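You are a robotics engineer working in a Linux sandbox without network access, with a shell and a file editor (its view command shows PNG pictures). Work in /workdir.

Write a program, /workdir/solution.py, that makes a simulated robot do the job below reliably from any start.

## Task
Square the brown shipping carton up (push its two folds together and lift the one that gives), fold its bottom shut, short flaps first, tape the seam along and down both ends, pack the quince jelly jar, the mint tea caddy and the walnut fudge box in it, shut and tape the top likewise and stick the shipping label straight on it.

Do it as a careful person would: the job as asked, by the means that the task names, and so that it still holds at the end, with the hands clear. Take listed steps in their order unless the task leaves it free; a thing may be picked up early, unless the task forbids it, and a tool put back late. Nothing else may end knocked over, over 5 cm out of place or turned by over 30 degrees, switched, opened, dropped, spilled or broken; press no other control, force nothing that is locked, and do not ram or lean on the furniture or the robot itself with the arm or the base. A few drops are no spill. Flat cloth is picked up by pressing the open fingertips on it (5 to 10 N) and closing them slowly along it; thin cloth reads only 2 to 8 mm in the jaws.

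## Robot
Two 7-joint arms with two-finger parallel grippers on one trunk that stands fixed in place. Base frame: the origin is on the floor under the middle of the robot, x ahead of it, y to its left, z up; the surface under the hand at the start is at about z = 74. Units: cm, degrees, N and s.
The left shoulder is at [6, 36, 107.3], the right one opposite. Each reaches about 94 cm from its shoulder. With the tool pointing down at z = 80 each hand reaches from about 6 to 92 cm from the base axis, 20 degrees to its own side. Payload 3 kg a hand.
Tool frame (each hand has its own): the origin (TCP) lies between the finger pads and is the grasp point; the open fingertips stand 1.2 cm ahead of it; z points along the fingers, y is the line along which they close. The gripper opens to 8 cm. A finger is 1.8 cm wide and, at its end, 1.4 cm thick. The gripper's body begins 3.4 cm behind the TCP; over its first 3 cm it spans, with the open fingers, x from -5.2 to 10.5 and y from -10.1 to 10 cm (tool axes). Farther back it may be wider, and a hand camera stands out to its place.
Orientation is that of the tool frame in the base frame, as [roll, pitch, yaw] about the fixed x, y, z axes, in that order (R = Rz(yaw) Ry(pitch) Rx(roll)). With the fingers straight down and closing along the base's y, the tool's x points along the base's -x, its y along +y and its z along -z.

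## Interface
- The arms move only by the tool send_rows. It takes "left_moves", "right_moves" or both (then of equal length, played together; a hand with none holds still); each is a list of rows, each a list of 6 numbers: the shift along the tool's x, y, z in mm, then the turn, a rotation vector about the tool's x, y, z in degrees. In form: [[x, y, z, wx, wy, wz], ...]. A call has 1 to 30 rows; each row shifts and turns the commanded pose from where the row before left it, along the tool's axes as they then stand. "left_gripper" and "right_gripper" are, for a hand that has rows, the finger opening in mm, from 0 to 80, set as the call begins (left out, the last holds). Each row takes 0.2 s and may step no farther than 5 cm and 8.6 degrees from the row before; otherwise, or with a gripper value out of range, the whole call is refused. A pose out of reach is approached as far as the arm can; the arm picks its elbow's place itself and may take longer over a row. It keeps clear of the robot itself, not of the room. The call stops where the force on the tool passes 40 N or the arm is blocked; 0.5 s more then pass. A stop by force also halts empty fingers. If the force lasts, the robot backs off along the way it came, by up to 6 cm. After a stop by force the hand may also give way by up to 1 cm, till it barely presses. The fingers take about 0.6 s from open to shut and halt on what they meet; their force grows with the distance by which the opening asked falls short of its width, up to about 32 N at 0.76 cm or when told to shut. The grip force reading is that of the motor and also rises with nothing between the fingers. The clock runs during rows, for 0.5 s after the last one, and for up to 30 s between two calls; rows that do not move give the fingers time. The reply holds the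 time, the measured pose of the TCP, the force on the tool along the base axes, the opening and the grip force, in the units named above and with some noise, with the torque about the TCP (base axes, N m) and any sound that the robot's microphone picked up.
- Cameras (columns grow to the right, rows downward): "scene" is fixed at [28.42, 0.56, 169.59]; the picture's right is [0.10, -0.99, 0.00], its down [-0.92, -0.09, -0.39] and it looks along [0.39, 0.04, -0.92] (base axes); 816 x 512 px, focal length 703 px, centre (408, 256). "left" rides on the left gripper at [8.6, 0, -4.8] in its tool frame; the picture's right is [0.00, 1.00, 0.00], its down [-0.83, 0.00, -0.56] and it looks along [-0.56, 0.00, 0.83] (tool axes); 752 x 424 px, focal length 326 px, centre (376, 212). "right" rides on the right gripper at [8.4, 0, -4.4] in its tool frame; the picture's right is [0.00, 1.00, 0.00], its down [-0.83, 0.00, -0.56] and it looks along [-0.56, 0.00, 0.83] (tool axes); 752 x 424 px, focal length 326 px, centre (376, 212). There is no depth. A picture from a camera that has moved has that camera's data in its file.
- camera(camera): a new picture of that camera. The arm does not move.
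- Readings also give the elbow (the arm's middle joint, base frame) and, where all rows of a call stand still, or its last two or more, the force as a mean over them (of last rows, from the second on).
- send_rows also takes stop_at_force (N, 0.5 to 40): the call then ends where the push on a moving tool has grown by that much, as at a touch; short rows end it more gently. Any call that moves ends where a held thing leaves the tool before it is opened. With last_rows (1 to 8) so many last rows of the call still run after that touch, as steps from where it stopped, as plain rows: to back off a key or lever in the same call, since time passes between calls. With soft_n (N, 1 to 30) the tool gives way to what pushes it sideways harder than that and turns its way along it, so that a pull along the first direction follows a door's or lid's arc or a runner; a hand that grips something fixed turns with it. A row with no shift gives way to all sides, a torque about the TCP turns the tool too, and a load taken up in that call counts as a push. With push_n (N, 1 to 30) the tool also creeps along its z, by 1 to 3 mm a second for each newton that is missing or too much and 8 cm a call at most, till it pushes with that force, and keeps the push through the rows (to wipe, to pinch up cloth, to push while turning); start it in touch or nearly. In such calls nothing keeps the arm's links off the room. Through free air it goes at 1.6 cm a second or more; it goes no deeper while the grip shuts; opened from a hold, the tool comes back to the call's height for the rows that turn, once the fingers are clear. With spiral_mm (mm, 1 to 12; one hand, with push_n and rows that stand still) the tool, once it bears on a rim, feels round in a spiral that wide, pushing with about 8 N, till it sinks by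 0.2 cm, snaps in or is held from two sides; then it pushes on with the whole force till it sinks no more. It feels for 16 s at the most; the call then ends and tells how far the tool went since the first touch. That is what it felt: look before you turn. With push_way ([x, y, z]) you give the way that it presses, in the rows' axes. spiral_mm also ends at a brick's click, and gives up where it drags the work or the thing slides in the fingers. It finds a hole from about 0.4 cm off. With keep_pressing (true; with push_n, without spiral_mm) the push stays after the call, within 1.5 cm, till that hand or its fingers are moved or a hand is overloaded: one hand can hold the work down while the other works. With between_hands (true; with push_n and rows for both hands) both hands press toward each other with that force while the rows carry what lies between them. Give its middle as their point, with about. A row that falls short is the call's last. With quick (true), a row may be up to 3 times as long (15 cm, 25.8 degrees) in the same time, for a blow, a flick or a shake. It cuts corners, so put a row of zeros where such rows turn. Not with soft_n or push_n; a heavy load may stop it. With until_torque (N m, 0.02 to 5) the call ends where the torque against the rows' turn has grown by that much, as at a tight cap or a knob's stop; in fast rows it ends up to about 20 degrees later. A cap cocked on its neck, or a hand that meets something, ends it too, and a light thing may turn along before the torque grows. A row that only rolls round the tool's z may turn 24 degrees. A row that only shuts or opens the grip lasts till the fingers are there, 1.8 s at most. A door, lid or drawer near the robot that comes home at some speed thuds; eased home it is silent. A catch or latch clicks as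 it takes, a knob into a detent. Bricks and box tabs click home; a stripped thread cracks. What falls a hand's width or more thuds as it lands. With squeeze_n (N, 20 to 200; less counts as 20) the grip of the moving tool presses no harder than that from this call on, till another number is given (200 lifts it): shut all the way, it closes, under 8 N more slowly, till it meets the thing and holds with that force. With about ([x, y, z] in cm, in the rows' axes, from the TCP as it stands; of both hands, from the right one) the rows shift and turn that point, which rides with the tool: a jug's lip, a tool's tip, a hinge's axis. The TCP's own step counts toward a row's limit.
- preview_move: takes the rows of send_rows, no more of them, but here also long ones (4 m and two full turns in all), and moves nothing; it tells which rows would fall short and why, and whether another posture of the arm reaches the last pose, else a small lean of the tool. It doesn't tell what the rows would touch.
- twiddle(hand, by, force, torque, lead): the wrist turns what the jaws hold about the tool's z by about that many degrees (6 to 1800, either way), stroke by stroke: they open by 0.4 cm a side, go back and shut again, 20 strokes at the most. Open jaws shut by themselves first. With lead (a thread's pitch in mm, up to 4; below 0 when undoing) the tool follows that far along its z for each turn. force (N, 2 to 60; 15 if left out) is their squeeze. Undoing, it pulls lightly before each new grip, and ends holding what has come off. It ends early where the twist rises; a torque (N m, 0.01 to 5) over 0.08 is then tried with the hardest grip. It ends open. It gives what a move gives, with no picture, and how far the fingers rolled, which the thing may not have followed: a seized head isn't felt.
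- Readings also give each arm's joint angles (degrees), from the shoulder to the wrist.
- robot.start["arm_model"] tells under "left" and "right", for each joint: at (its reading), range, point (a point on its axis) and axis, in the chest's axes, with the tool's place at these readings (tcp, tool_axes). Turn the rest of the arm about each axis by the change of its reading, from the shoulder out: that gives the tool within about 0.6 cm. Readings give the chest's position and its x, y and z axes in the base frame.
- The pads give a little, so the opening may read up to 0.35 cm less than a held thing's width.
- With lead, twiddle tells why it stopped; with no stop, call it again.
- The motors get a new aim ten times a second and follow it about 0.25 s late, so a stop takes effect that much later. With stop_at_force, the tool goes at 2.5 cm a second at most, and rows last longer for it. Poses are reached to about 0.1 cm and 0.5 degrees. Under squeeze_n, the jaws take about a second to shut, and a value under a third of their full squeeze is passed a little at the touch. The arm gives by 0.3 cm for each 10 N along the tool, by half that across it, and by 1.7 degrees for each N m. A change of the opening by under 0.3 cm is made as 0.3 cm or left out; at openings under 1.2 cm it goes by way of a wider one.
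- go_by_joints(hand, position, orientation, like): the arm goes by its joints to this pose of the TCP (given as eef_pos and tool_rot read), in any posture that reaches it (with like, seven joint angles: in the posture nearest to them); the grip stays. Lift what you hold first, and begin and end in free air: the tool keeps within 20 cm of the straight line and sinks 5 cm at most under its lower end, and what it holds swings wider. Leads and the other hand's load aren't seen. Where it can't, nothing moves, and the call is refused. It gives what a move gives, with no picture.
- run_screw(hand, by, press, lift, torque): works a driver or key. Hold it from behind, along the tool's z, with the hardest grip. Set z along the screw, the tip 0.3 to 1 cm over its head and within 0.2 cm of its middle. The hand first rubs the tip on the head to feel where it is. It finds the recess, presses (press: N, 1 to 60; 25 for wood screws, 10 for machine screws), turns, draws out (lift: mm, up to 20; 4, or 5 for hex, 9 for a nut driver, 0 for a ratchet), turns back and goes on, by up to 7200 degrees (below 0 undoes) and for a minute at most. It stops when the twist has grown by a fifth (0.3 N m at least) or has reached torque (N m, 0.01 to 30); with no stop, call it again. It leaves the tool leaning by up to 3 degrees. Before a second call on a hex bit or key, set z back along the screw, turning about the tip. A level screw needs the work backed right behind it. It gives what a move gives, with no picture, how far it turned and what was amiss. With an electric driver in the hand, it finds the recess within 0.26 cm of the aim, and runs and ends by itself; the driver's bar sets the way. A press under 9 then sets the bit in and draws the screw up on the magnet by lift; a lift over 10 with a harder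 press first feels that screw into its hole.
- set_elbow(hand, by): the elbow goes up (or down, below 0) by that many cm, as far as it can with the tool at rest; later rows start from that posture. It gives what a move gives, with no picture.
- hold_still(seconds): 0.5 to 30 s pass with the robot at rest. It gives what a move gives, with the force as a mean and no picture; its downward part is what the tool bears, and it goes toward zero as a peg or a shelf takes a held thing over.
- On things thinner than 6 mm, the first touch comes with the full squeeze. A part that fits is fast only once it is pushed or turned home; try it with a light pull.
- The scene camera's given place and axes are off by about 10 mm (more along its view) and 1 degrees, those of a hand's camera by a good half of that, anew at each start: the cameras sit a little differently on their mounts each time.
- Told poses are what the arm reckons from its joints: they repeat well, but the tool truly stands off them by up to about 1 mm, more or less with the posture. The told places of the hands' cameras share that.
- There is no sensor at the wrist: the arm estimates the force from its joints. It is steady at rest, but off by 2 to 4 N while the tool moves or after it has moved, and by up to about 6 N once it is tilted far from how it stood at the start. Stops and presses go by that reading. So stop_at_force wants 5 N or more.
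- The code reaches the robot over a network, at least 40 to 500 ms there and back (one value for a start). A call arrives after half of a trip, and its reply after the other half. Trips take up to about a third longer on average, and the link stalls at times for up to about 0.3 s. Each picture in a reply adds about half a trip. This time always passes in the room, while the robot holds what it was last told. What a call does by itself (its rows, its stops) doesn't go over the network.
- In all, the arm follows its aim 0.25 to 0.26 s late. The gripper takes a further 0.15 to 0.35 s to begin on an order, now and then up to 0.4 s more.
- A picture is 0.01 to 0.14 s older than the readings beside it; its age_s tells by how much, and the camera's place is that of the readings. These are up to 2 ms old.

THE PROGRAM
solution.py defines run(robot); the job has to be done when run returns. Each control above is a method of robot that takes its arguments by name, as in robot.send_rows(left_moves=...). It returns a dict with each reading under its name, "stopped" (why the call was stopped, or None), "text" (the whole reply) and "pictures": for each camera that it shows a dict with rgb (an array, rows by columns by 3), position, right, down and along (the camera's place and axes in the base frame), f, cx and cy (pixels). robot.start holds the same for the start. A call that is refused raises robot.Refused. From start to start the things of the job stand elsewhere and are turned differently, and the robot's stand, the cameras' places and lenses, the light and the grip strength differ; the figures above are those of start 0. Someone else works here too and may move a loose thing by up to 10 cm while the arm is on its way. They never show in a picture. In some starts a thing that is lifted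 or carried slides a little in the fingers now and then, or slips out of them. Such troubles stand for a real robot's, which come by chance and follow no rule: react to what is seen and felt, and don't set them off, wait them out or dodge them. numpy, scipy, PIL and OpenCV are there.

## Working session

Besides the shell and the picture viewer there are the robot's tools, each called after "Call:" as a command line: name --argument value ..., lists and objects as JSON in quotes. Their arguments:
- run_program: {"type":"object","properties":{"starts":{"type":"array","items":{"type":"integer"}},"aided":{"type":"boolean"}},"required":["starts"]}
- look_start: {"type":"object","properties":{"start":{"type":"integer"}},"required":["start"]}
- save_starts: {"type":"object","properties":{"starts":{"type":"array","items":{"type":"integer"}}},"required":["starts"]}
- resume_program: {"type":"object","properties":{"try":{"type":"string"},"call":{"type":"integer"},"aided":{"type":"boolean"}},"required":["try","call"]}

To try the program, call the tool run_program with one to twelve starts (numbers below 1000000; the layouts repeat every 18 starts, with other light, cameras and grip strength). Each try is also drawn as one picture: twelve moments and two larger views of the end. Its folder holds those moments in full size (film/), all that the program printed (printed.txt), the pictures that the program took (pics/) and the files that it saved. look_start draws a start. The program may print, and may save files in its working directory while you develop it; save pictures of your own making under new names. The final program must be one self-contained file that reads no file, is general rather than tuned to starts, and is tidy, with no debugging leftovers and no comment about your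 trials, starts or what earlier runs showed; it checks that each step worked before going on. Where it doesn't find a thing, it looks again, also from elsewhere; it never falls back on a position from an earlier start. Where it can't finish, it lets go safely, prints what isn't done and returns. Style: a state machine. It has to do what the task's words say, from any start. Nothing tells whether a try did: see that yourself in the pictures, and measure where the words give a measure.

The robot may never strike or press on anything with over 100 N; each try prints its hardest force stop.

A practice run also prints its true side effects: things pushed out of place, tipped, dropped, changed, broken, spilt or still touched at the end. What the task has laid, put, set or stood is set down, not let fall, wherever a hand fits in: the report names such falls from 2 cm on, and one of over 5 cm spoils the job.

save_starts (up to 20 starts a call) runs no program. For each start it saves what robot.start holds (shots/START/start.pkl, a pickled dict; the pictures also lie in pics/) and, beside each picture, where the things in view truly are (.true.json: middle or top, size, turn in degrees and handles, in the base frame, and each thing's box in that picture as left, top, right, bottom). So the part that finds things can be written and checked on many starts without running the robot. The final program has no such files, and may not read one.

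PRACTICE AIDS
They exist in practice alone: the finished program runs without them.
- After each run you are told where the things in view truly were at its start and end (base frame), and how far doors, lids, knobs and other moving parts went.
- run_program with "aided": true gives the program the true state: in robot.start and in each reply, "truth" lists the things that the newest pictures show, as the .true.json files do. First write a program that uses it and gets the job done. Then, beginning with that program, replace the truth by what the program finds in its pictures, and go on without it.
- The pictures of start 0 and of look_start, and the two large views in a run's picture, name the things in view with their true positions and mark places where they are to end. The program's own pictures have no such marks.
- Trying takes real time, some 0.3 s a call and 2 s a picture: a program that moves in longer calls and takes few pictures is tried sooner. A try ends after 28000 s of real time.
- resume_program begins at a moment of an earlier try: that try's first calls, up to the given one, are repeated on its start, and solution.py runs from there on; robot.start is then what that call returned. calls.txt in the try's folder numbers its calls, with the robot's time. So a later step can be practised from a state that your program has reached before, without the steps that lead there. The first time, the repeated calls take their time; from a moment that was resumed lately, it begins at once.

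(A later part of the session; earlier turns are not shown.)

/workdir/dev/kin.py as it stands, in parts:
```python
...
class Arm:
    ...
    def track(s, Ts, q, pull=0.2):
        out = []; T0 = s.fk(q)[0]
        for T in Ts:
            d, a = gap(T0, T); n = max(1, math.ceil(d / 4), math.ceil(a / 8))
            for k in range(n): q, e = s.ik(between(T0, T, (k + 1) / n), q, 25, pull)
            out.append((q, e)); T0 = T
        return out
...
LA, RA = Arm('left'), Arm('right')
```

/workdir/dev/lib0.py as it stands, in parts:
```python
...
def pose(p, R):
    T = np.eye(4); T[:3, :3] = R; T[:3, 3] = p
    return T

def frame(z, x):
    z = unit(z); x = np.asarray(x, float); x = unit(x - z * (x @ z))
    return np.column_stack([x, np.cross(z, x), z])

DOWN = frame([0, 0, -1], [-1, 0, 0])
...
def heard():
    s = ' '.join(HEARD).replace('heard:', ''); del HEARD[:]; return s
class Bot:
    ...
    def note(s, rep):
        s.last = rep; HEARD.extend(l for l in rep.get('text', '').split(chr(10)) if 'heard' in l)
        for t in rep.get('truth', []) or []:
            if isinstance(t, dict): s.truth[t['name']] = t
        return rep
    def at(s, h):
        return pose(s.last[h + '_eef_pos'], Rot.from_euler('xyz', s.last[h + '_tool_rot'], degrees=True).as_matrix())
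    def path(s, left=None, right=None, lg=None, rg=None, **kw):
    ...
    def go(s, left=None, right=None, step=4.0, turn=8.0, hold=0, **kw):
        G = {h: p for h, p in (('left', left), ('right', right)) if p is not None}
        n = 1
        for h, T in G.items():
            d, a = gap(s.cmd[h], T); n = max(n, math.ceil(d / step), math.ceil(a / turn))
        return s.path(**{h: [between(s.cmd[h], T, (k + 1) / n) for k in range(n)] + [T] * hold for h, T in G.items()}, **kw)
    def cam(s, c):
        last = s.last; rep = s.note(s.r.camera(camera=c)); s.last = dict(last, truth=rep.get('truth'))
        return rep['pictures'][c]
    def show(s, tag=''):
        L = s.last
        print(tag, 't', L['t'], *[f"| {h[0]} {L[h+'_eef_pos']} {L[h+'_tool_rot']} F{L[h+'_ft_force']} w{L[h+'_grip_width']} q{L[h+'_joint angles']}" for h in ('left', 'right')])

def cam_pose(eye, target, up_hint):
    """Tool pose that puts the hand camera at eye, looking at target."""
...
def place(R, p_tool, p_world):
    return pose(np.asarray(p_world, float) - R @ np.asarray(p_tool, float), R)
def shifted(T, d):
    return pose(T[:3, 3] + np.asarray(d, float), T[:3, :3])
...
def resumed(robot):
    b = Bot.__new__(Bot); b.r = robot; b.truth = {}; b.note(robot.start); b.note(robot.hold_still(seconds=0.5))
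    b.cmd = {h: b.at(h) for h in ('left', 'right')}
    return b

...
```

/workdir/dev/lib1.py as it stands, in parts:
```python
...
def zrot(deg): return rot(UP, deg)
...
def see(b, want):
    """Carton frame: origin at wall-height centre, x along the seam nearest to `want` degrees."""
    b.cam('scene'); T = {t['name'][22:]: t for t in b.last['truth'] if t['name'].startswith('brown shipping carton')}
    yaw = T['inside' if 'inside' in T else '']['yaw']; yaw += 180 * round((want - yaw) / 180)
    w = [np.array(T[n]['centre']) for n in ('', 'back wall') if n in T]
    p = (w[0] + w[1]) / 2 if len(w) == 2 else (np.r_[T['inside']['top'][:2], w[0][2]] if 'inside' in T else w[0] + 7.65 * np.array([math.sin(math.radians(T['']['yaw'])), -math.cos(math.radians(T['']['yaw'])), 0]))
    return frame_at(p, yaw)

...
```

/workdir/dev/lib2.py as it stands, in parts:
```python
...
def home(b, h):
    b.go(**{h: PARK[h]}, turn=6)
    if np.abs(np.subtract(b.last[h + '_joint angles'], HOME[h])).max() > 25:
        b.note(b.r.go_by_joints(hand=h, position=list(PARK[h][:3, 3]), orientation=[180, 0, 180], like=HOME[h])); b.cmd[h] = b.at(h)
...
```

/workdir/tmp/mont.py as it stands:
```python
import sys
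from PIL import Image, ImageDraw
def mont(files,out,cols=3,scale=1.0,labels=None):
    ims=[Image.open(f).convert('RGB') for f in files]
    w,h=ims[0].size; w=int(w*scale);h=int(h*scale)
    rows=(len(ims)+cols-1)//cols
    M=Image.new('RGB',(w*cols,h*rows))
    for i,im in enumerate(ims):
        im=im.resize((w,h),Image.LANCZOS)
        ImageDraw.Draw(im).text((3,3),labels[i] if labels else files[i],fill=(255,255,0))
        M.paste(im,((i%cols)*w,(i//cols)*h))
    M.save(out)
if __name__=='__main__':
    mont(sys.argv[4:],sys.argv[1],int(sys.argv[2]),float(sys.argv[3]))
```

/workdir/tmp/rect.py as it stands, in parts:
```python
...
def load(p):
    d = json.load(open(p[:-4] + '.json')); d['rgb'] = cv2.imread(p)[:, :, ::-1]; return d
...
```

Call:
resume_program --try "runs/058_start0" --call 474 --aided true

```text
start 0: the program ran to its end; ended at 901 s after 36 calls; force stops 0; side effects: pc tools was pushed out of place; picture: runs/061_start0/film.png
truly, at the start (base frame, cm): brown shipping carton middle [64.2, 11.5, 74.2], turned -90.0 degrees; quince jelly jar middle [81.8, 33.3, 78.7], turned 83.0 degrees; brown shipping carton inside top [59.7, 11.5, 81.8], turned -90.0 degrees; mint tea caddy middle [72.4, 34.5, 78.9], turned 83.0 degrees; walnut fudge box middle [62.9, 35.7, 77.2], turned 83.0 degrees; shipping label middle [70.7, -21.8, 82.7], turned -86.0 degrees; label feeder middle [73.3, -21.6, 78.9], turned -86.0 degrees; brown shipping carton back wall middle [64.2, -3.5, 75.1], turned to 178.0 degrees (shut 90.0, open 0.0); brown shipping carton back top flap middle [73.1, -3.5, 75.1], turned to 0.0 degrees (shut 90.0, open 0.0); red tape gun middle [63.2, -34.8, 78.1], turned 4.0 degrees; brown shipping carton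 back bottom flap middle [55.3, -3.5, 75.1], turned to 0.0 degrees (shut 90.0, open 0.0); mailing board middle [64.3, -29.5, 74.6], turned -86.0 degrees; brown shipping carton left bottom flap middle [55.7, 15.0, 74.8], turned to 0.0 degrees (shut 90.0, open 0.0); gift board middle [72.4, 34.5, 74.6], turned 83.0 degrees; brown shipping carton left wall middle [64.2, 15.0, 74.8], turned to 2.0 degrees (shut 90.0, open 0.0); brown shipping carton front bottom flap middle [55.3, 11.5, 74.2], turned to 0.0 degrees (shut 90.0, open 0.0)
truly, at the end (base frame, cm): brown shipping carton middle [59.9, -4.6, 79.2], turned -180.0 degrees; shipping label middle [69.8, -30.2, 82.7], turned -90.0 degrees; red tape gun middle [60.6, -43.4, 78.1], turned 0.0 degrees; mailing board middle [62.9, -37.4, 74.6], turned -90.0 degrees; brown shipping carton back top flap middle [59.9, 7.0, 84.3], turned to 90.3 degrees (shut 90.0, open 0.0); label feeder middle [72.4, -30.2, 78.9], turned -90.0 degrees; brown shipping carton back wall middle [59.9, 10.8, 79.2], turned to 90.2 degrees (shut 90.0, open 0.0); brown shipping carton right top flap middle [52.5, 3.1, 83.9], turned to 90.0 degrees (shut 90.0, open 0.0); gift board middle [72.4, 34.5, 74.6], turned 83.0 degrees; brown shipping carton left top flap middle [67.2, 3.1, 83.9], turned to 90.0 degrees (shut 90.0, open 0.0); brown shipping carton front top flap middle [59.9, -0.8, 84.3], turned to 90.3 degrees (shut 90.0, open 0.0); brown shipping carton right wall middle [48.7, 3.1, 79.2], turned to 89.8 degrees (shut 90.0, open 0.0)
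truly, parts that move: brown shipping carton back wall turns from 90 (shut) to 0 (open) degrees: 178 at the start, 90.2 to 178 on the way, 90.2 at the end; brown shipping carton back top flap turns from 90 (shut) to 0 (open) degrees: 0 at the start, 0 to 90.3 on the way, 90.3 at the end; brown shipping carton back bottom flap turns from 90 (shut) to 0 (open) degrees: 0 at the start, 0 to 0 on the way, 0 at the end; brown shipping carton left bottom flap turns from 90 (shut) to 0 (open) degrees: 0 at the start, 0 to 89.7 on the way, 89.7 at the end; brown shipping carton left wall turns from 90 (shut) to 0 (open) degrees: 2 at the start, 2 to 89.8 on the way, 89.8 at the end; brown shipping carton front bottom flap turns from 90 (shut) to 0 (open) degrees: 0 at the start, 0 to 0 on the way, 0 at the end; brown shipping carton right top flap turns from 90 (shut) to 0 (open) degrees: 90 at the start, 90 to 90 on the way, 90 at the end; brown shipping carton right wall turns from 90 (shut) to 0 (open) degrees: 89.8 at the start, 89.8 to 89.8 on the way, 89.8 at the end
press FL -0.8,3.8,23.3 |roller 12.3,-0.0,0.6 F 7.8,1.5,-1.6 w 2.21  rip
up FL -0.2,3.8,22.7 |roller 12.2,-0.1,4.6 F 6.3,0.7,-3.8 w 2.24  rip, rip
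over FL 0.1,3.7,22.4 |roller 10.3,-0.0,7.6 F 4.0,2.4,-2.6 w 2.21 
land FL 0.2,2.9,2.5 |roller 10.3,-0.0,6.7 F 2.2,0.7,-1.0 w 2.21  rip
top FL 0.9,1.5,0.6 |roller -0.3,-0.0,6.7 F 2.8,1.1,5.1 w 2.21  rip, rip, rip
top FL -1.2,-1.0,0.8 |roller -11.1,-0.0,6.6 F 4.5,0.7,-0.2 w 2.21  rip, rip, rip
round FL -0.8,0.0,0.7 |roller -11.8,0.0,7.4 F 3.9,2.9,-4.0 w 2.21 
hold FL -4.4,3.5,12.1 |roller -11.8,0.1,7.5 F 1.5,1.3,-1.2 w 2.21 
ready FL -4.7,3.2,12.5 |roller -13.3,0.1,4.3 F 3.0,2.4,-3.3 w 2.21 
press FL 2.1,0.4,10.1 |roller -12.0,0.2,3.9 F -5.4,2.4,-2.3 w 2.21  rip
down FL 3.6,-0.1,9.4 |roller -11.9,0.2,0.3 F -8.1,-0.1,-2.0 w 2.21  rip, rip, snap, rip
back FL 2.7,0.4,10.0 |roller -13.3,0.1,0.7 F 2.9,3.3,-0.8 w 2.21 
up FL -0.3,-0.3,-1.9 |roller -14.6,-0.1,8.4 F 1.3,1.0,-3.5 w 2.21 
up FL -0.1,0.2,-1.2 |roller -11.5,-0.1,14.6 F 1.2,1.7,-3.2 w 2.21  snap
None [1.1, 4.3, -2.0]
[ 0.2 -0.1  0.1]
done C[59.9,-4.6,79.2] y-180 t90 W 89,90,- B -,-,-,- T 90,90,90,90 F -0.4,0.6,-0.2 | 0.5,3.6,1.1
{'centre': [60.6, -43.4, 78.1], 'yaw': 0.0, 'tilt': 0, 'foot_top_z': [75.2, 81.0], 'handles': [[51.3, -45.0, 78.1]]}
```

```bash
cd /workdir && tail -1 runs/061_start0/calls.txt; cat > tmp/k4.py <<'EOF'
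import sys; sys.path.insert(0,'/workdir/dev')
from kin import *
H=[1.1, -15.6, -4.7, 133.7, -1.4, 62.0, -2.9]
for sx in (1,-1):
  for pit in (45,55):
    for p in ((65,-22,83),(65,-37,83),(75,-16,83),(55,-1,87),(55,-15,87)):
        t=math.radians(pit); T=pose(p,frame([math.sin(t),0,-math.cos(t)],[0,sx,0]))
        q,e=RA.track([T],H)[-1]; print(sx,pit,p,q.round(0),np.round(e,1))
EOF
python tmp/k4.py; python - <<'EOF'
import sys; sys.path.insert(0,'/workdir/tmp')
from PIL import Image
import glob
a=Image.open('/workdir/runs/061_start0/film.png').crop((0,600,1280,1000)); a.save('/workdir/tmp/m.png')
EOF
```

```text
510 900.9 s camera
1 45 (65, -22, 83) [ 73.  52. -52. 116. 145.  13.  -6.] [0. 0.]
1 45 (65, -37, 83) [ 41.  35. -37. 121. 151.  17. -42.] [0. 0.]
1 45 (75, -16, 83) [ 31.  49.  -6. 104.  51. -20.  64.] [0. 0.]
1 45 (55, -1, 87) [ 97.  48. -46. 125.  72.  -9.  84.] [0. 0.]
1 45 (55, -15, 87) [ 59.  28. -22. 146.  36. -33.  95.] [0. 0.]
1 55 (65, -22, 83) [ 91.  78. -66. 122. 155.  26.  12.] [0. 0.]
1 55 (65, -37, 83) [ 65.  53. -60. 128. 160.  36. -28.] [0. 0.]
1 55 (75, -16, 83) [ 37.  53. -16. 108.  28. -32.  93.] [0. 0.]
1 55 (55, -1, 87) [ 90.  48. -38. 127.  63. -25.  93.] [0. 0.]
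1 55 (55, -15, 87) [113.  75. -69. 134. 148.  18.  26.] [0. 0.]
-1 45 (65, -22, 83) [   0.   30.   11.  118. -140.   17.   54.] [0. 0.]
-1 45 (65, -37, 83) [ -48.   38.   42.  121. -151.   18.   36.] [0. 0.]
-1 45 (75, -16, 83) [  23.   45.  -13.   94. -113.    3.   39.] [0. 0.]
-1 45 (55, -1, 87) [  19.   24.   19.  125. -104.   31.   39.] [0. 0.]
-1 45 (55, -15, 87) [   4.   15.   18.  136. -127.   23.   51.] [0. 0.]
-1 55 (65, -22, 83) [  -5.   30.   18.  123. -151.   31.   64.] [0. 0.]
-1 55 (65, -37, 83) [ -70.   57.   61.  128. -161.   35.   22.] [0. 0.]
-1 55 (75, -16, 83) [  14.   42.    2.   98. -137.   19.   57.] [0. 0.]
-1 55 (55, -1, 87) [  16.   25.   24.  127. -117.   43.   50.] [0. 0.]
-1 55 (55, -15, 87) [   0.   16.   25.  139. -137.   36.   62.] [0. 0.]
```

View /workdir/tmp/m.png

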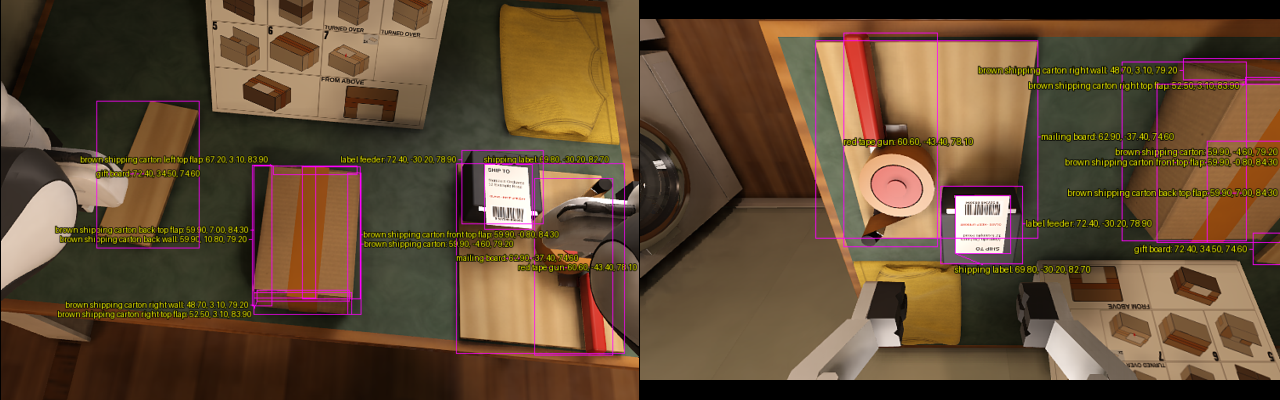

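```bash
cd /workdir && cat > dev/l1.py <<'EOF'
def tip_pose(p, yaw, pitch):
    t = math.radians(pitch)
    return place(zrot(yaw) @ frame([math.sin(t), 0, -math.cos(t)], [0, -1, 0]), [0, 0, 1.2], p)
def lab(b, tag):
    b.cam('left'); t = b.truth['shipping label']
    print(tag, {k: v for k, v in t.items() if k not in ('name', 'size', 'box')}, b.last['right_ft_force'], b.last['right_grip_width'], heard())
def run(robot):
    b = resumed(robot); b.cam('scene'); t = b.truth['shipping label']; e = np.array(t['centre']) - [5.7, 0, 0]
    b.go(left=cam_pose([60, -8, 98], [65, -30, 83], [0, 0, 1]), lg=80)
    P = tip_pose(e + [-3, 0, 14], 0, 52)
    b.note(robot.go_by_joints(hand='right', position=list(P[:3, 3]), orientation=list(Rot.from_matrix(P[:3, :3]).as_euler('xyz', degrees=True)), like=[-5, 25, 15, 123, -150, 30, 60])); b.cmd['right'] = b.at('right'); b.show()
    b.go(right=tip_pose(e + [-2, 0, 0], 0, 52), rg=26, step=1.5); b.go(right=tip_pose(e + [1.5, 0, 0], 0, 52), step=.5); lab(b, 'around'); b.cam('right')
    b.go(right=b.cmd['right'], rg=0, hold=5); lab(b, 'shut')
    for d in ([.8, 0, 1.5], [0, 0, 4], [-2, 0, 8], [-5, 0, 13]):
        b.go(right=tip_pose(e + d, 0, 52), step=.5); lab(b, 'lift')
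    b.cam('right'); b.cam('scene'); b.show()
EOF
cat dev/lib0.py dev/lib1.py dev/lib2.py dev/l1.py > solution.py
```

```text
(no output)
```

Call:
resume_program --try "runs/061_start0" --call 510 --aided true

```text
start 0: the program ran to its end; ended at 926 s after 20 calls; force stops 0; side effects: pc tools was pushed out of place; pc label is still touched; picture: runs/062_start0/film.png
truly, at the start (base frame, cm): brown shipping carton middle [64.2, 11.5, 74.2], turned -90.0 degrees; quince jelly jar middle [81.8, 33.3, 78.7], turned 83.0 degrees; brown shipping carton inside top [59.7, 11.5, 81.8], turned -90.0 degrees; mint tea caddy middle [72.4, 34.5, 78.9], turned 83.0 degrees; walnut fudge box middle [62.9, 35.7, 77.2], turned 83.0 degrees; shipping label middle [70.7, -21.8, 82.7], turned -86.0 degrees; label feeder middle [73.3, -21.6, 78.9], turned -86.0 degrees; brown shipping carton back wall middle [64.2, -3.5, 75.1], turned to 178.0 degrees (shut 90.0, open 0.0); brown shipping carton back top flap middle [73.1, -3.5, 75.1], turned to 0.0 degrees (shut 90.0, open 0.0); red tape gun middle [63.2, -34.8, 78.1], turned 4.0 degrees; brown shipping carton back bottom flap middle [55.3, -3.5, 75.1], turned to 0.0 degrees (shut 90.0, open 0.0); mailing board middle [64.3, -29.5, 74.6], turned -86.0 degrees; brown shipping carton left bottom flap middle [55.7, 15.0, 74.8], turned to 0.0 degrees (shut 90.0, open 0.0); gift board middle [72.4, 34.5, 74.6], turned 83.0 degrees; brown shipping carton left wall middle [64.2, 15.0, 74.8], turned to 2.0 degrees (shut 90.0, open 0.0); brown shipping carton front bottom flap middle [55.3, 11.5, 74.2], turned to 0.0 degrees (shut 90.0, open 0.0)
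truly, at the end (base frame, cm): brown shipping carton middle [59.9, -4.6, 79.2], turned -180.0 degrees; shipping label middle [61.8, -30.3, 92.5], turned -90.0 degrees; brown shipping carton front top flap middle [59.9, -0.8, 84.3], turned to 90.3 degrees (shut 90.0, open 0.0); label feeder middle [71.6, -30.3, 78.9], turned -90.0 degrees; mailing board middle [62.1, -37.5, 74.6], turned -90.0 degrees; brown shipping carton left top flap middle [67.2, 3.1, 83.9], turned to 90.0 degrees (shut 90.0, open 0.0); brown shipping carton back top flap middle [59.9, 7.0, 84.3], turned to 90.3 degrees (shut 90.0, open 0.0); brown shipping carton front bottom flap middle [59.9, -0.8, 74.2], turned to 90.0 degrees (shut 90.0, open 0.0); brown shipping carton left wall middle [71.1, 3.1, 79.2], turned to 89.8 degrees (shut 90.0, open 0.0); red tape gun middle [84.0, -13.3, 76.9], turned 133.0 degrees; carton leaflet middle [99.0, 4.6, 87.3], turned -79.0 degrees
truly, parts that move: brown shipping carton back wall turns from 90 (shut) to 0 (open) degrees: 178 at the start, 90.2 to 178 on the way, 90.2 at the end; brown shipping carton back top flap turns from 90 (shut) to 0 (open) degrees: 0 at the start, 0 to 90.3 on the way, 90.3 at the end; brown shipping carton back bottom flap turns from 90 (shut) to 0 (open) degrees: 0 at the start, 0 to 0 on the way, 0 at the end; brown shipping carton left bottom flap turns from 90 (shut) to 0 (open) degrees: 0 at the start, 0 to 89.7 on the way, 89.7 at the end; brown shipping carton left wall turns from 90 (shut) to 0 (open) degrees: 2 at the start, 2 to 89.8 on the way, 89.8 at the end; brown shipping carton front bottom flap turns from 90 (shut) to 0 (open) degrees: 0 at the start, 0 to 90 on the way, 90 at the end; brown shipping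 carton right top flap turns from 90 (shut) to 0 (open) degrees: 90 at the start, 90 to 90 on the way, 90 at the end; brown shipping carton right wall turns from 90 (shut) to 0 (open) degrees: 89.8 at the start, 89.8 to 89.8 on the way, 89.8 at the end
 t 910.0 | l [62.12, -17.23, 96.98] [179.9, 22.1, 102.7] F[-1.7, 0.9, -0.9] w7.99 q[23.6, 39.8, 23.0, 85.0, -1.9, 39.6, -36.7] | r [60.23, -30.29, 97.48] [-128.0, -0.2, -89.9] F[0.8, 3.1, 2.8] w4.46 q[-6.3, 3.7, 9.8, 131.9, -156.9, 8.1, 68.5]
around {'centre': [69.9, -30.3, 82.7], 'yaw': -90.0, 'tilt': 0, 'foot_top_z': [82.6, 82.8]} [-0.3, 4.2, 2.2] 2.57 
shut {'centre': [70.1, -30.3, 83.6], 'yaw': -90.0, 'tilt': 0, 'foot_top_z': [82.7, 84.5]} [-3.2, 4.8, 19.9] 0.23 
lift {'centre': [69.0, -30.3, 83.9], 'yaw': -90.0, 'tilt': 2, 'foot_top_z': [82.7, 85.2]} [-0.1, 3.0, 1.1] 0.03 
lift {'centre': [68.0, -30.3, 85.2], 'yaw': -90.0, 'tilt': 26, 'foot_top_z': [82.7, 87.8]} [-0.8, 2.4, 0.3] 0.03 
lift {'centre': [64.9, -30.3, 87.6], 'yaw': -90.0, 'tilt': 49, 'foot_top_z': [83.4, 91.7]} [0.9, 3.6, -1.1] 0.03 
lift {'centre': [61.8, -30.3, 92.5], 'yaw': -90.0, 'tilt': 50, 'foot_top_z': [88.4, 96.7]} [-0.2, 2.1, 0.6] 0.03 
 t 925.6 | l [62.13, -17.23, 96.99] [179.9, 22.1, 102.7] F[-1.7, 0.9, -0.5] w7.99 q[23.6, 39.7, 23.0, 85.1, -1.8, 39.6, -36.7] | r [58.28, -30.28, 96.38] [-128.1, 0.2, -89.9] F[-0.2, 2.1, 0.6] w0.03 q[-18.7, 2.1, 22.9, 135.9, -159.3, 10.3, 71.7]
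```

```bash
cd /workdir && ls runs/062_start0/film; diff <(sed -n '475,510p' runs/061_start0/calls.txt) <(sed -n '475,510p' runs/062_start0/calls.txt) | head -30; L=$(ls runs/062_start0/pics/*_left.png | tail -6); python tmp/mont.py tmp/m.png 3 0.56 $L
```

```text
00_808s.png
01_855s.png
02_855s.png
03_900s.png
04_900s.png
05_900s.png
06_900s.png
07_901s.png
08_901s.png
09_926s.png
10_926s.png
11_926s.png
29c29
< 503 883.4 s send_rows
---
> 503 883.5 s send_rows
33,36c33,36
< 507 896.5 s send_rows
< 508 898.3 s send_rows
< 509 900.8 s send_rows
< 510 900.9 s camera
---
> 507 896.8 s send_rows
> 508 898.5 s send_rows
> 509 900.3 s send_rows
> 510 900.3 s camera
```

View /workdir/tmp/m.png

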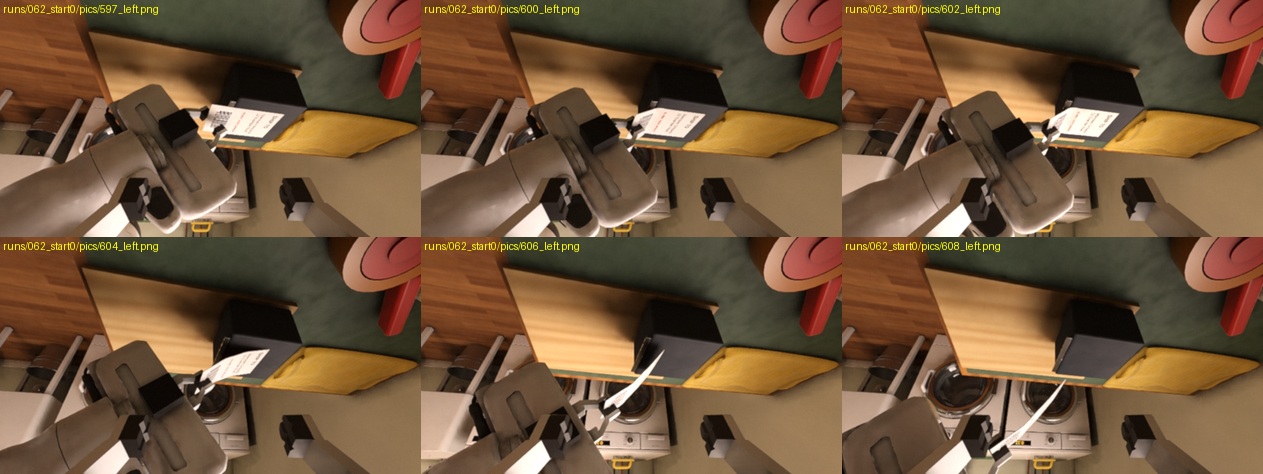

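```bash
cd /workdir && cat > solution.py <<'EOF'
def run(robot):
    print(robot.start['text'][:1500])
EOF
```

```text
(no output)
```

Call:
resume_program --try "runs/061_start0" --call 505

```text
start 0: the program ran to its end; ended at 893 s after 0 calls; force stops 0; side effects: pc tools was pushed out of place; pc gun is still touched; picture: runs/063_start0/film.png
truly, at the start (base frame, cm): brown shipping carton middle [64.2, 11.5, 74.2], turned -90.0 degrees; quince jelly jar middle [81.8, 33.3, 78.7], turned 83.0 degrees; brown shipping carton inside top [59.7, 11.5, 81.8], turned -90.0 degrees; mint tea caddy middle [72.4, 34.5, 78.9], turned 83.0 degrees; walnut fudge box middle [62.9, 35.7, 77.2], turned 83.0 degrees; shipping label middle [70.7, -21.8, 82.7], turned -86.0 degrees; label feeder middle [73.3, -21.6, 78.9], turned -86.0 degrees; brown shipping carton back wall middle [64.2, -3.5, 75.1], turned to 178.0 degrees (shut 90.0, open 0.0); brown shipping carton back top flap middle [73.1, -3.5, 75.1], turned to 0.0 degrees (shut 90.0, open 0.0); red tape gun middle [63.2, -34.8, 78.1], turned 4.0 degrees; brown shipping carton back bottom flap middle [55.3, -3.5, 75.1], turned to 0.0 degrees (shut 90.0, open 0.0); mailing board middle [64.3, -29.5, 74.6], turned -86.0 degrees; brown shipping carton left bottom flap middle [55.7, 15.0, 74.8], turned to 0.0 degrees (shut 90.0, open 0.0); gift board middle [72.4, 34.5, 74.6], turned 83.0 degrees; brown shipping carton left wall middle [64.2, 15.0, 74.8], turned to 2.0 degrees (shut 90.0, open 0.0); brown shipping carton front bottom flap middle [55.3, 11.5, 74.2], turned to 0.0 degrees (shut 90.0, open 0.0)
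truly, at the end (base frame, cm): brown shipping carton middle [59.9, -4.6, 79.2], turned -180.0 degrees; shipping label middle [69.8, -30.2, 82.7], turned -90.0 degrees; red tape gun middle [60.6, -43.3, 79.9], turned -1.0 degrees; mailing board middle [62.9, -37.4, 74.6], turned -90.0 degrees; label feeder middle [72.4, -30.2, 78.9], turned -90.0 degrees; brown shipping carton back top flap middle [59.9, 7.0, 84.3], turned to 90.3 degrees (shut 90.0, open 0.0); brown shipping carton back wall middle [59.9, 10.8, 79.2], turned to 90.2 degrees (shut 90.0, open 0.0); brown shipping carton right top flap middle [52.5, 3.1, 83.9], turned to 90.0 degrees (shut 90.0, open 0.0); gift board middle [72.4, 34.5, 74.6], turned 83.0 degrees; brown shipping carton left top flap middle [67.2, 3.1, 83.9], turned to 90.0 degrees (shut 90.0, open 0.0); brown shipping carton right wall middle [48.7, 3.1, 79.2], turned to 89.8 degrees (shut 90.0, open 0.0); brown shipping carton front top flap middle [59.9, -0.8, 84.3], turned to 90.3 degrees (shut 90.0, open 0.0)
truly, parts that move: brown shipping carton back wall turns from 90 (shut) to 0 (open) degrees: 178 at the start, 90.2 to 178 on the way, 90.2 at the end; brown shipping carton back top flap turns from 90 (shut) to 0 (open) degrees: 0 at the start, 0 to 90.3 on the way, 90.3 at the end; brown shipping carton back bottom flap turns from 90 (shut) to 0 (open) degrees: 0 at the start, 0 to 0 on the way, 0 at the end; brown shipping carton left bottom flap turns from 90 (shut) to 0 (open) degrees: 0 at the start, 0 to 89.7 on the way, 89.7 at the end; brown shipping carton left wall turns from 90 (shut) to 0 (open) degrees: 2 at the start, 2 to 89.8 on the way, 89.8 at the end; brown shipping carton front bottom flap turns from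 90 (shut) to 0 (open) degrees: 0 at the start, 0 to 0 on the way, 0 at the end; brown shipping carton right top flap turns from 90 (shut) to 0 (open) degrees: 90 at the start, 90 to 90 on the way, 90 at the end; brown shipping carton right wall turns from 90 (shut) to 0 (open) degrees: 89.8 at the start, 89.8 to 89.8 on the way, 89.8 at the end
t: 892.9
left_eef_pos: [52.01, 32.91, 107.98]
left_tool_rot: [-179.8, -0.2, -179.7]
left_ft_force: [0.0, 0.4, -0.6]
left_wrist_torque: [0.09, -0.03, -0.05]
left_grip_width: 6.04
left_gripper_force: 0.1
left_joint angles: [-0.5, -15.1, 4.1, 133.9, 1.4, 61.4, 3.1]
left_elbow: [5.69, 35.39, 140.01]
right_eef_pos: [57.46, -45.04, 80.04]
right_tool_rot: [-179.9, 1.2, 179.4]
right_ft_force: [0.7, 4.0, -2.3]
right_wrist_torque: [-0.52, 0.3, 0.03]
right_grip_width: 2.21
right_gripper_force: 32.1
right_joint angles: [-5.2, 24.3, -4.2, 132.9, 4.7, 21.8, -12.8]
right_elbow: [26.4, -38.5, 132.69]
right joints allow a turn about the tool's z of: [170.0, -240.0]
chest position: [-0.01, -0.0, 107.31]
chest axes: [[1.0, 0.0, 0.0], [0.0, 1.0, 0.0], [0.0, 0.0, 1.0]]
stops so far: 7, the hardest at 57 N
```

```bash
cd /workdir && F=runs/062_start0/film; python tmp/mont.py tmp/m.png 3 0.5 $F/02_855s.png $F/03_900s.png $F/09_926s.png; sed -n '503,514p' runs/062_start0/calls.txt | tr '\n' ';'
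```

```text
503 883.5 s send_rows;504 887.2 s send_rows;505 892.9 s send_rows;506 894.6 s send_rows;507 896.8 s send_rows;508 898.5 s send_rows;509 900.3 s send_rows;510 900.3 s camera;511 901.4 s hold_still;512 901.5 s camera;513 905.6 s send_rows;514 910.0 s go_by_joints;
```

View /workdir/tmp/m.png

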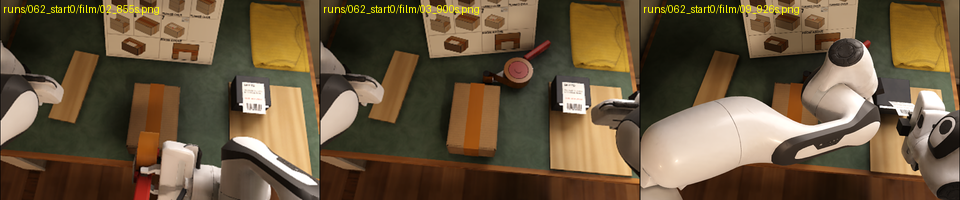

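```bash
cd /workdir && cat > dev/l2.py <<'EOF'
def tip_pose(p, yaw, pitch):
    t = math.radians(pitch)
    return place(zrot(yaw) @ frame([math.sin(t), 0, -math.cos(t)], [0, -1, 0]), [0, 0, 1.2], p)
def lab(b, tag, cam='left'):
    b.cam(cam); t = b.truth['shipping label']
    print(tag, *[v for k, v in t.items() if k not in ('name', 'size', 'box')], b.last['right_ft_force'], b.last['right_grip_width'], heard())
def run(robot):
    b = resumed(robot)
    b.go(right=pose([57.4, -45.0, 78.3], DOWN), step=.3); b.go(right=b.cmd['right'], hold=4, rg=45); b.go(right=shifted(b.cmd['right'], [0, 0, 16]))
    home(b, 'right'); C = see(b, 0); t = b.truth['shipping label']; e = np.array(t['centre']) - [5.7, 0, 0]
    b.go(left=cam_pose([62, 24, 93], [60, 0, 87], [0, 0, 1]), lg=80)
    P = tip_pose(e + [-3, 0, 14], 0, 52)
    b.note(robot.go_by_joints(hand='right', position=list(P[:3, 3]), orientation=list(Rot.from_matrix(P[:3, :3]).as_euler('xyz', degrees=True)), like=[-5, 25, 15, 123, -150, 30, 60])); b.cmd['right'] = b.at('right')
    b.go(right=tip_pose(e + [-2, 0, 0], 0, 52), rg=26, step=1.5); b.go(right=tip_pose(e + [1.5, 0, 0], 0, 52), step=.5)
    b.go(right=tip_pose(e + [1.6, 0, 1.0], 0, 52), rg=0, step=.25, hold=4); lab(b, 'shut', 'scene')
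    b.go(right=tip_pose(e + [3.0, 0, 4], 0, 52), step=.5); lab(b, 'peel', 'scene')
    b.go(right=tip_pose(e + [5.0, 0, 8], 0, 52), step=.5); lab(b, 'peel', 'scene')
    b.go(right=tip_pose(e + [4, 0, 14], 0, 52), step=1); lab(b, 'free', 'scene'); print(b.truth['label feeder']['centre'])
    Q = lambda x, h, pitch: C @ tip_pose([x, -3.6, 5.3 + h], 0, pitch)
    b.go(right=Q(-2.4, 12, 62), step=1.5); lab(b, 'over')
    for x, h, pitch in ((-2.4, 6.5, 62), (-2.6, 5.2, 62), (-3.2, 3.8, 60), (-3.6, 2.6, 54), (-3.8, 2.0, 48)):
        b.go(right=Q(x, h, pitch), step=.4, turn=2); lab(b, 'lay %g' % h)
    b.go(right=b.cmd['right'], rg=12, hold=4); lab(b, 'open')
    for x, h in ((-5.5, 2.0), (-8, 2.0), (-10, 5)): b.go(right=Q(x, h, 48), step=.3); lab(b, 'out %g' % x)
    b.go(right=Q(-10, 16, 48)); b.cam('scene'); b.show()
EOF
cat dev/lib0.py dev/lib1.py dev/lib2.py dev/l2.py > solution.py
```

```text
(no output)
```

Call:
resume_program --try "runs/061_start0" --call 505 --aided true

```text
start 0: the program ran to its end; ended at 947 s after 40 calls; force stops 0; side effects: pc tools was pushed out of place; picture: runs/064_start0/film.png
truly, at the start (base frame, cm): brown shipping carton middle [64.2, 11.5, 74.2], turned -90.0 degrees; quince jelly jar middle [81.8, 33.3, 78.7], turned 83.0 degrees; brown shipping carton inside top [59.7, 11.5, 81.8], turned -90.0 degrees; mint tea caddy middle [72.4, 34.5, 78.9], turned 83.0 degrees; walnut fudge box middle [62.9, 35.7, 77.2], turned 83.0 degrees; shipping label middle [70.7, -21.8, 82.7], turned -86.0 degrees; label feeder middle [73.3, -21.6, 78.9], turned -86.0 degrees; brown shipping carton back wall middle [64.2, -3.5, 75.1], turned to 178.0 degrees (shut 90.0, open 0.0); brown shipping carton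 back top flap middle [73.1, -3.5, 75.1], turned to 0.0 degrees (shut 90.0, open 0.0); red tape gun middle [63.2, -34.8, 78.1], turned 4.0 degrees; brown shipping carton back bottom flap middle [55.3, -3.5, 75.1], turned to 0.0 degrees (shut 90.0, open 0.0); mailing board middle [64.3, -29.5, 74.6], turned -86.0 degrees; brown shipping carton left bottom flap middle [55.7, 15.0, 74.8], turned to 0.0 degrees (shut 90.0, open 0.0); gift board middle [72.4, 34.5, 74.6], turned 83.0 degrees; brown shipping carton left wall middle [64.2, 15.0, 74.8], turned to 2.0 degrees (shut 90.0, open 0.0); brown shipping carton front bottom flap middle [55.3, 11.5, 74.2], turned to 0.0 degrees (shut 90.0, open 0.0)
truly, at the end (base frame, cm): brown shipping carton middle [59.7, -4.6, 79.2], turned 180.0 degrees; shipping label middle [59.9, -0.5, 84.5], turned -90.0 degrees; brown shipping carton back top flap middle [59.6, 7.0, 84.3], turned to 90.3 degrees (shut 90.0, open 0.0); brown shipping carton back wall middle [59.6, 10.8, 79.2], turned to 90.2 degrees (shut 90.0, open 0.0); brown shipping carton left top flap middle [67.0, 3.1, 83.9], turned to 90.0 degrees (shut 90.0, open 0.0); brown shipping carton right top flap middle [52.3, 3.1, 83.9], turned to 90.0 degrees (shut 90.0, open 0.0); brown shipping carton front top flap middle [59.7, -0.8, 84.3], turned to 90.3 degrees (shut 90.0, open 0.0); brown shipping carton left wall middle [70.8, 3.1, 79.2], turned to 89.8 degrees (shut 90.0, open 0.0); brown shipping carton right wall middle [48.5, 3.1, 79.2], turned to 89.8 degrees (shut 90.0, open 0.0); brown shipping carton right bottom flap middle [52.3, 3.1, 74.5], turned to 89.7 degrees (shut 90.0, open 0.0); gift board middle [72.4, 34.5, 74.6], turned 83.0 degrees; carton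 leaflet middle [96.2, 4.0, 87.3], turned -90.0 degrees; label feeder middle [72.6, -30.2, 78.9], turned -90.0 degrees
truly, parts that move: brown shipping carton back wall turns from 90 (shut) to 0 (open) degrees: 178 at the start, 90.2 to 178 on the way, 90.2 at the end; brown shipping carton back top flap turns from 90 (shut) to 0 (open) degrees: 0 at the start, 0 to 90.3 on the way, 90.3 at the end; brown shipping carton back bottom flap turns from 90 (shut) to 0 (open) degrees: 0 at the start, 0 to 0 on the way, 0 at the end; brown shipping carton left bottom flap turns from 90 (shut) to 0 (open) degrees: 0 at the start, 0 to 0 on the way, 0 at the end; brown shipping carton left wall turns from 90 (shut) to 0 (open) degrees: 2 at the start, 2 to 89.8 on the way, 89.8 at the end; brown shipping carton front bottom flap turns from 90 (shut) to 0 (open) degrees: 0 at the start, 0 to 0 on the way, 0 at the end; brown shipping carton right top flap turns from 90 (shut) to 0 (open) degrees: 90 at the start, 90 to 90 on the way, 90 at the end; brown shipping carton left top flap turns from 90 (shut) to 0 (open) degrees: 90 at the start, 90 to 90 on the way, 90 at the end
shut [70.3, -30.2, 83.8] -90.0 0 [82.7, 84.9] [1.9, 6.1, 9.7] 0.03 
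peel [71.2, -30.2, 85.1] -90.0 25 [82.7, 87.5] [-2.4, 4.0, 1.3] 0.03 
peel [72.1, -30.2, 87.4] -90.0 50 [83.2, 91.6] [0.1, 1.9, 0.0] 0.03 
free [71.1, -30.1, 93.4] -90.0 50 [89.3, 97.5] [0.2, 3.3, 0.1] 0.03 
[72.6, -30.2, 78.9]
over [60.9, -0.5, 93.5] -90.0 42 [90.0, 97.1] [-1.0, 2.9, 1.7] 0.03 
lay 6.5 [60.8, -0.5, 88.0] -90.0 42 [84.5, 91.5] [1.1, 4.0, 2.5] 0.03 
lay 5.2 [61.0, -0.5, 87.4] -90.0 33 [84.4, 90.4] [-1.3, 3.0, 5.0] 0.03 
lay 3.8 [60.8, -0.5, 86.7] -90.0 23 [84.4, 88.9] [-2.5, 5.5, 4.9] 0.03 
lay 2.6 [60.6, -0.5, 86.1] -90.0 16 [84.4, 87.8] [-0.9, 3.5, 2.8] 0.03 
lay 2 [60.4, -0.5, 85.8] -90.0 2 [84.4, 87.2] [-0.8, 4.4, 1.3] 0.03 
open [60.2, -0.5, 85.6] -90.0 4 [84.4, 86.8] [-0.9, 4.8, 1.3] 1.22 
out -5.5 [59.9, -0.5, 84.5] -90.0 0 [84.4, 84.6] [-0.7, 3.8, 1.1] 1.22 
out -8 [59.9, -0.5, 84.5] -90.0 0 [84.4, 84.6] [1.3, 3.7, 0.4] 1.22 
out -10 [59.9, -0.5, 84.5] -90.0 0 [84.4, 84.6] [1.0, 3.3, 0.3] 1.22 
 t 946.8 | l [61.14, 14.7, 95.26] [-180.0, 41.9, 85.2] F[-1.5, 0.2, -1.0] w7.99 q[10.2, 16.2, 1.8, 119.4, 54.7, 53.6, -120.5] | r [48.86, -0.52, 101.29] [-132.2, -0.1, -90.1] F[-0.2, 2.8, 1.6] w1.22 q[11.5, -1.8, 31.0, 137.0, -79.9, 30.0, 20.8]
```

```bash
cd /workdir && python - <<'EOF'
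import json, numpy as np, cv2, pickle
W=np.full((520,760,3),255,np.uint8); k=6
def px(p): return (int(380-(p[1]+8)*k), int(330-p[0]*k))
col={'gift board':(0,140,0),'mailing board':(200,120,0),'label feeder':(0,0,0),'red tape gun':(0,0,220),'carton leaflet':(150,150,150),'quince jelly jar':(0,150,255),'mint tea caddy':(0,220,0),'walnut fudge box':(200,0,200)}
for s in range(18):
    T={}
    for c in ('scene','left','right'):
        for t in json.load(open(f'shots/{s}/pics/000_{c}.true.json'))['things']: T[t['name']]=t
    if 'brown shipping carton' in T: c=np.array(T['brown shipping carton']['centre'][:2])
    else: c=np.array(T['brown shipping carton back wall']['centre'][:2])+[0,15]
    d=pickle.load(open(f'shots/{s}/start.pkl','rb'))
    print(s,c,'L',np.round(d['left_eef_pos']),'R',np.round(d['right_eef_pos']),np.round(d['left_tool_rot']),np.round(d['right_tool_rot']), 'cam',np.round(d['pictures']['scene']['position']),round(d['pictures']['scene']['f']))
    for n,cl in col.items():
        if n not in T: continue
        t=T[n]; a=np.radians(t['yaw']); u=np.array([np.cos(a),np.sin(a)]); v=np.array([-u[1],u[0]]); p=np.array(t['centre'][:2])-c
        if 'jar' in n or 'caddy' in n: cv2.circle(W,px(p),int(2.7*k),cl,1); continue
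        P=[px(p+i*u*t['size'][0]/2+j*v*t['size'][1]/2) for i,j in ((1,1),(1,-1),(-1,-1),(-1,1))]
        cv2.polylines(W,[np.array(P)],True,cl,1)
cv2.rectangle(W,px((-12.6,-26.3)),px((12.6,11.3)),(30,60,120),2); cv2.line(W,px((-16,60)),px((-16,-70)),(0,0,0),1)
for y in range(-60,51,10): cv2.putText(W,str(y),px((-28,y+1)),0,.4,(0,0,0))
for x in range(-20,51,10): cv2.putText(W,str(x),px((x,54)),0,.4,(0,0,0))
S=np.vstack([np.hstack([cv2.resize(cv2.imread(f'shots/{s}/pics/000_scene.png'),(276,173),interpolation=cv2.INTER_AREA) for s in r]) for r in ((2,7),(9,14),(15,17))])
M=np.full((520,760+552,3),255,np.uint8); M[:,:760]=W; M[:519,760:]=S
cv2.imwrite('tmp/m.png',M)
EOF
```

```text
0 [64.2 11.5] L [ 52.  33. 108.] R [ 67. -14. 109.] [-180.    0. -180.] [-180.    0.  180.] cam [ 28.   1. 170.] 703
1 [69.2  1.5] L [ 58.  27. 101.] R [ 50. -20. 101.] [-180.    0.  180.] [-180.    0. -180.] cam [ 51.  -5. 173.] 606
2 [69.2  1.5] L [ 57.  25. 107.] R [ 57. -18. 111.] [-180.    0. -180.] [ 180.    0. -180.] cam [ 48.  16. 171.] 621
3 [64.2  6.5] L [ 50.  34. 103.] R [ 64. -13. 104.] [180.   0. 180.] [-180.    0.  180.] cam [ 47.  29. 169.] 686
4 [64.2 11.5] L [ 48.  36. 106.] R [ 41.  -4. 106.] [-180.    0. -180.] [-180.    0.  180.] cam [ 45.  30. 169.] 666
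5 [69.2  1.5] L [ 62.  27. 105.] R [ 55. -24. 101.] [ 180.    0. -180.] [-180.    0. -180.] cam [ 34.  -1. 170.] 703
6 [69.2  1.5] L [ 60.  33. 108.] R [ 52. -16. 106.] [ 180.    0. -180.] [-180.    0. -180.] cam [ 51.  -3. 174.] 614
7 [64.2 -3.5] L [ 53.  17. 101.] R [ 54. -22. 108.] [ 180.    0. -180.] [ 180.    0. -180.] cam [ 43.   8. 170.] 630
8 [64.2  6.5] L [ 56.  39. 106.] R [ 65. -23. 111.] [-180.    0.  180.] [180.   0. 180.] cam [ 42.   5. 172.] 614
9 [64.2 11.5] L [ 52.  46. 106.] R [ 48.  -4. 104.] [-180.    0.  180.] [-180.    0. -180.] cam [ 42.   6. 174.] 646
10 [64.2  6.5] L [ 59.  28. 105.] R [ 51. -13. 107.] [180.   0. 180.] [ 180.    0. -180.] cam [ 47.  -4. 172.] 614
11 [69.2  1.5] L [ 61.  31. 109.] R [ 51. -22. 110.] [-180.    0. -180.] [180.   0. 180.] cam [-19. -91. 190.] 703
12 [64.2  1.5] L [ 50.  31. 103.] R [ 57. -16. 105.] [180.   0. 180.] [180.   0. 180.] cam [ 46.  -3. 173.] 602
13 [69.2  1.5] L [ 46.  23. 107.] R [ 56. -17. 103.] [-180.    0.  180.] [ 180.    0. -180.] cam [ 51.  10. 170.] 594
14 [69.2 -3.5] L [ 55.  21. 101.] R [ 59. -26. 103.] [180.   0. 180.] [180.   0. 180.] cam [ 21.  58. 110.] 703
15 [74.2  1.5] L [ 52.  20. 101.] R [ 55. -19. 102.] [-180.   -0.  180.] [ 180.   -0. -180.] cam [ 57. -21. 170.] 703
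16 [74.2  6.5] L [ 47.  24. 107.] R [ 61. -14. 109.] [-180.    0.  180.] [ 180.    0. -180.] cam [ 58.   2. 172.] 606
17 [74.2 16.5] L [ 47.  37. 110.] R [ 41.  -5. 106.] [-180.    0.  180.] [-180.    0. -180.] cam [ 41.  21. 170.] 652
```

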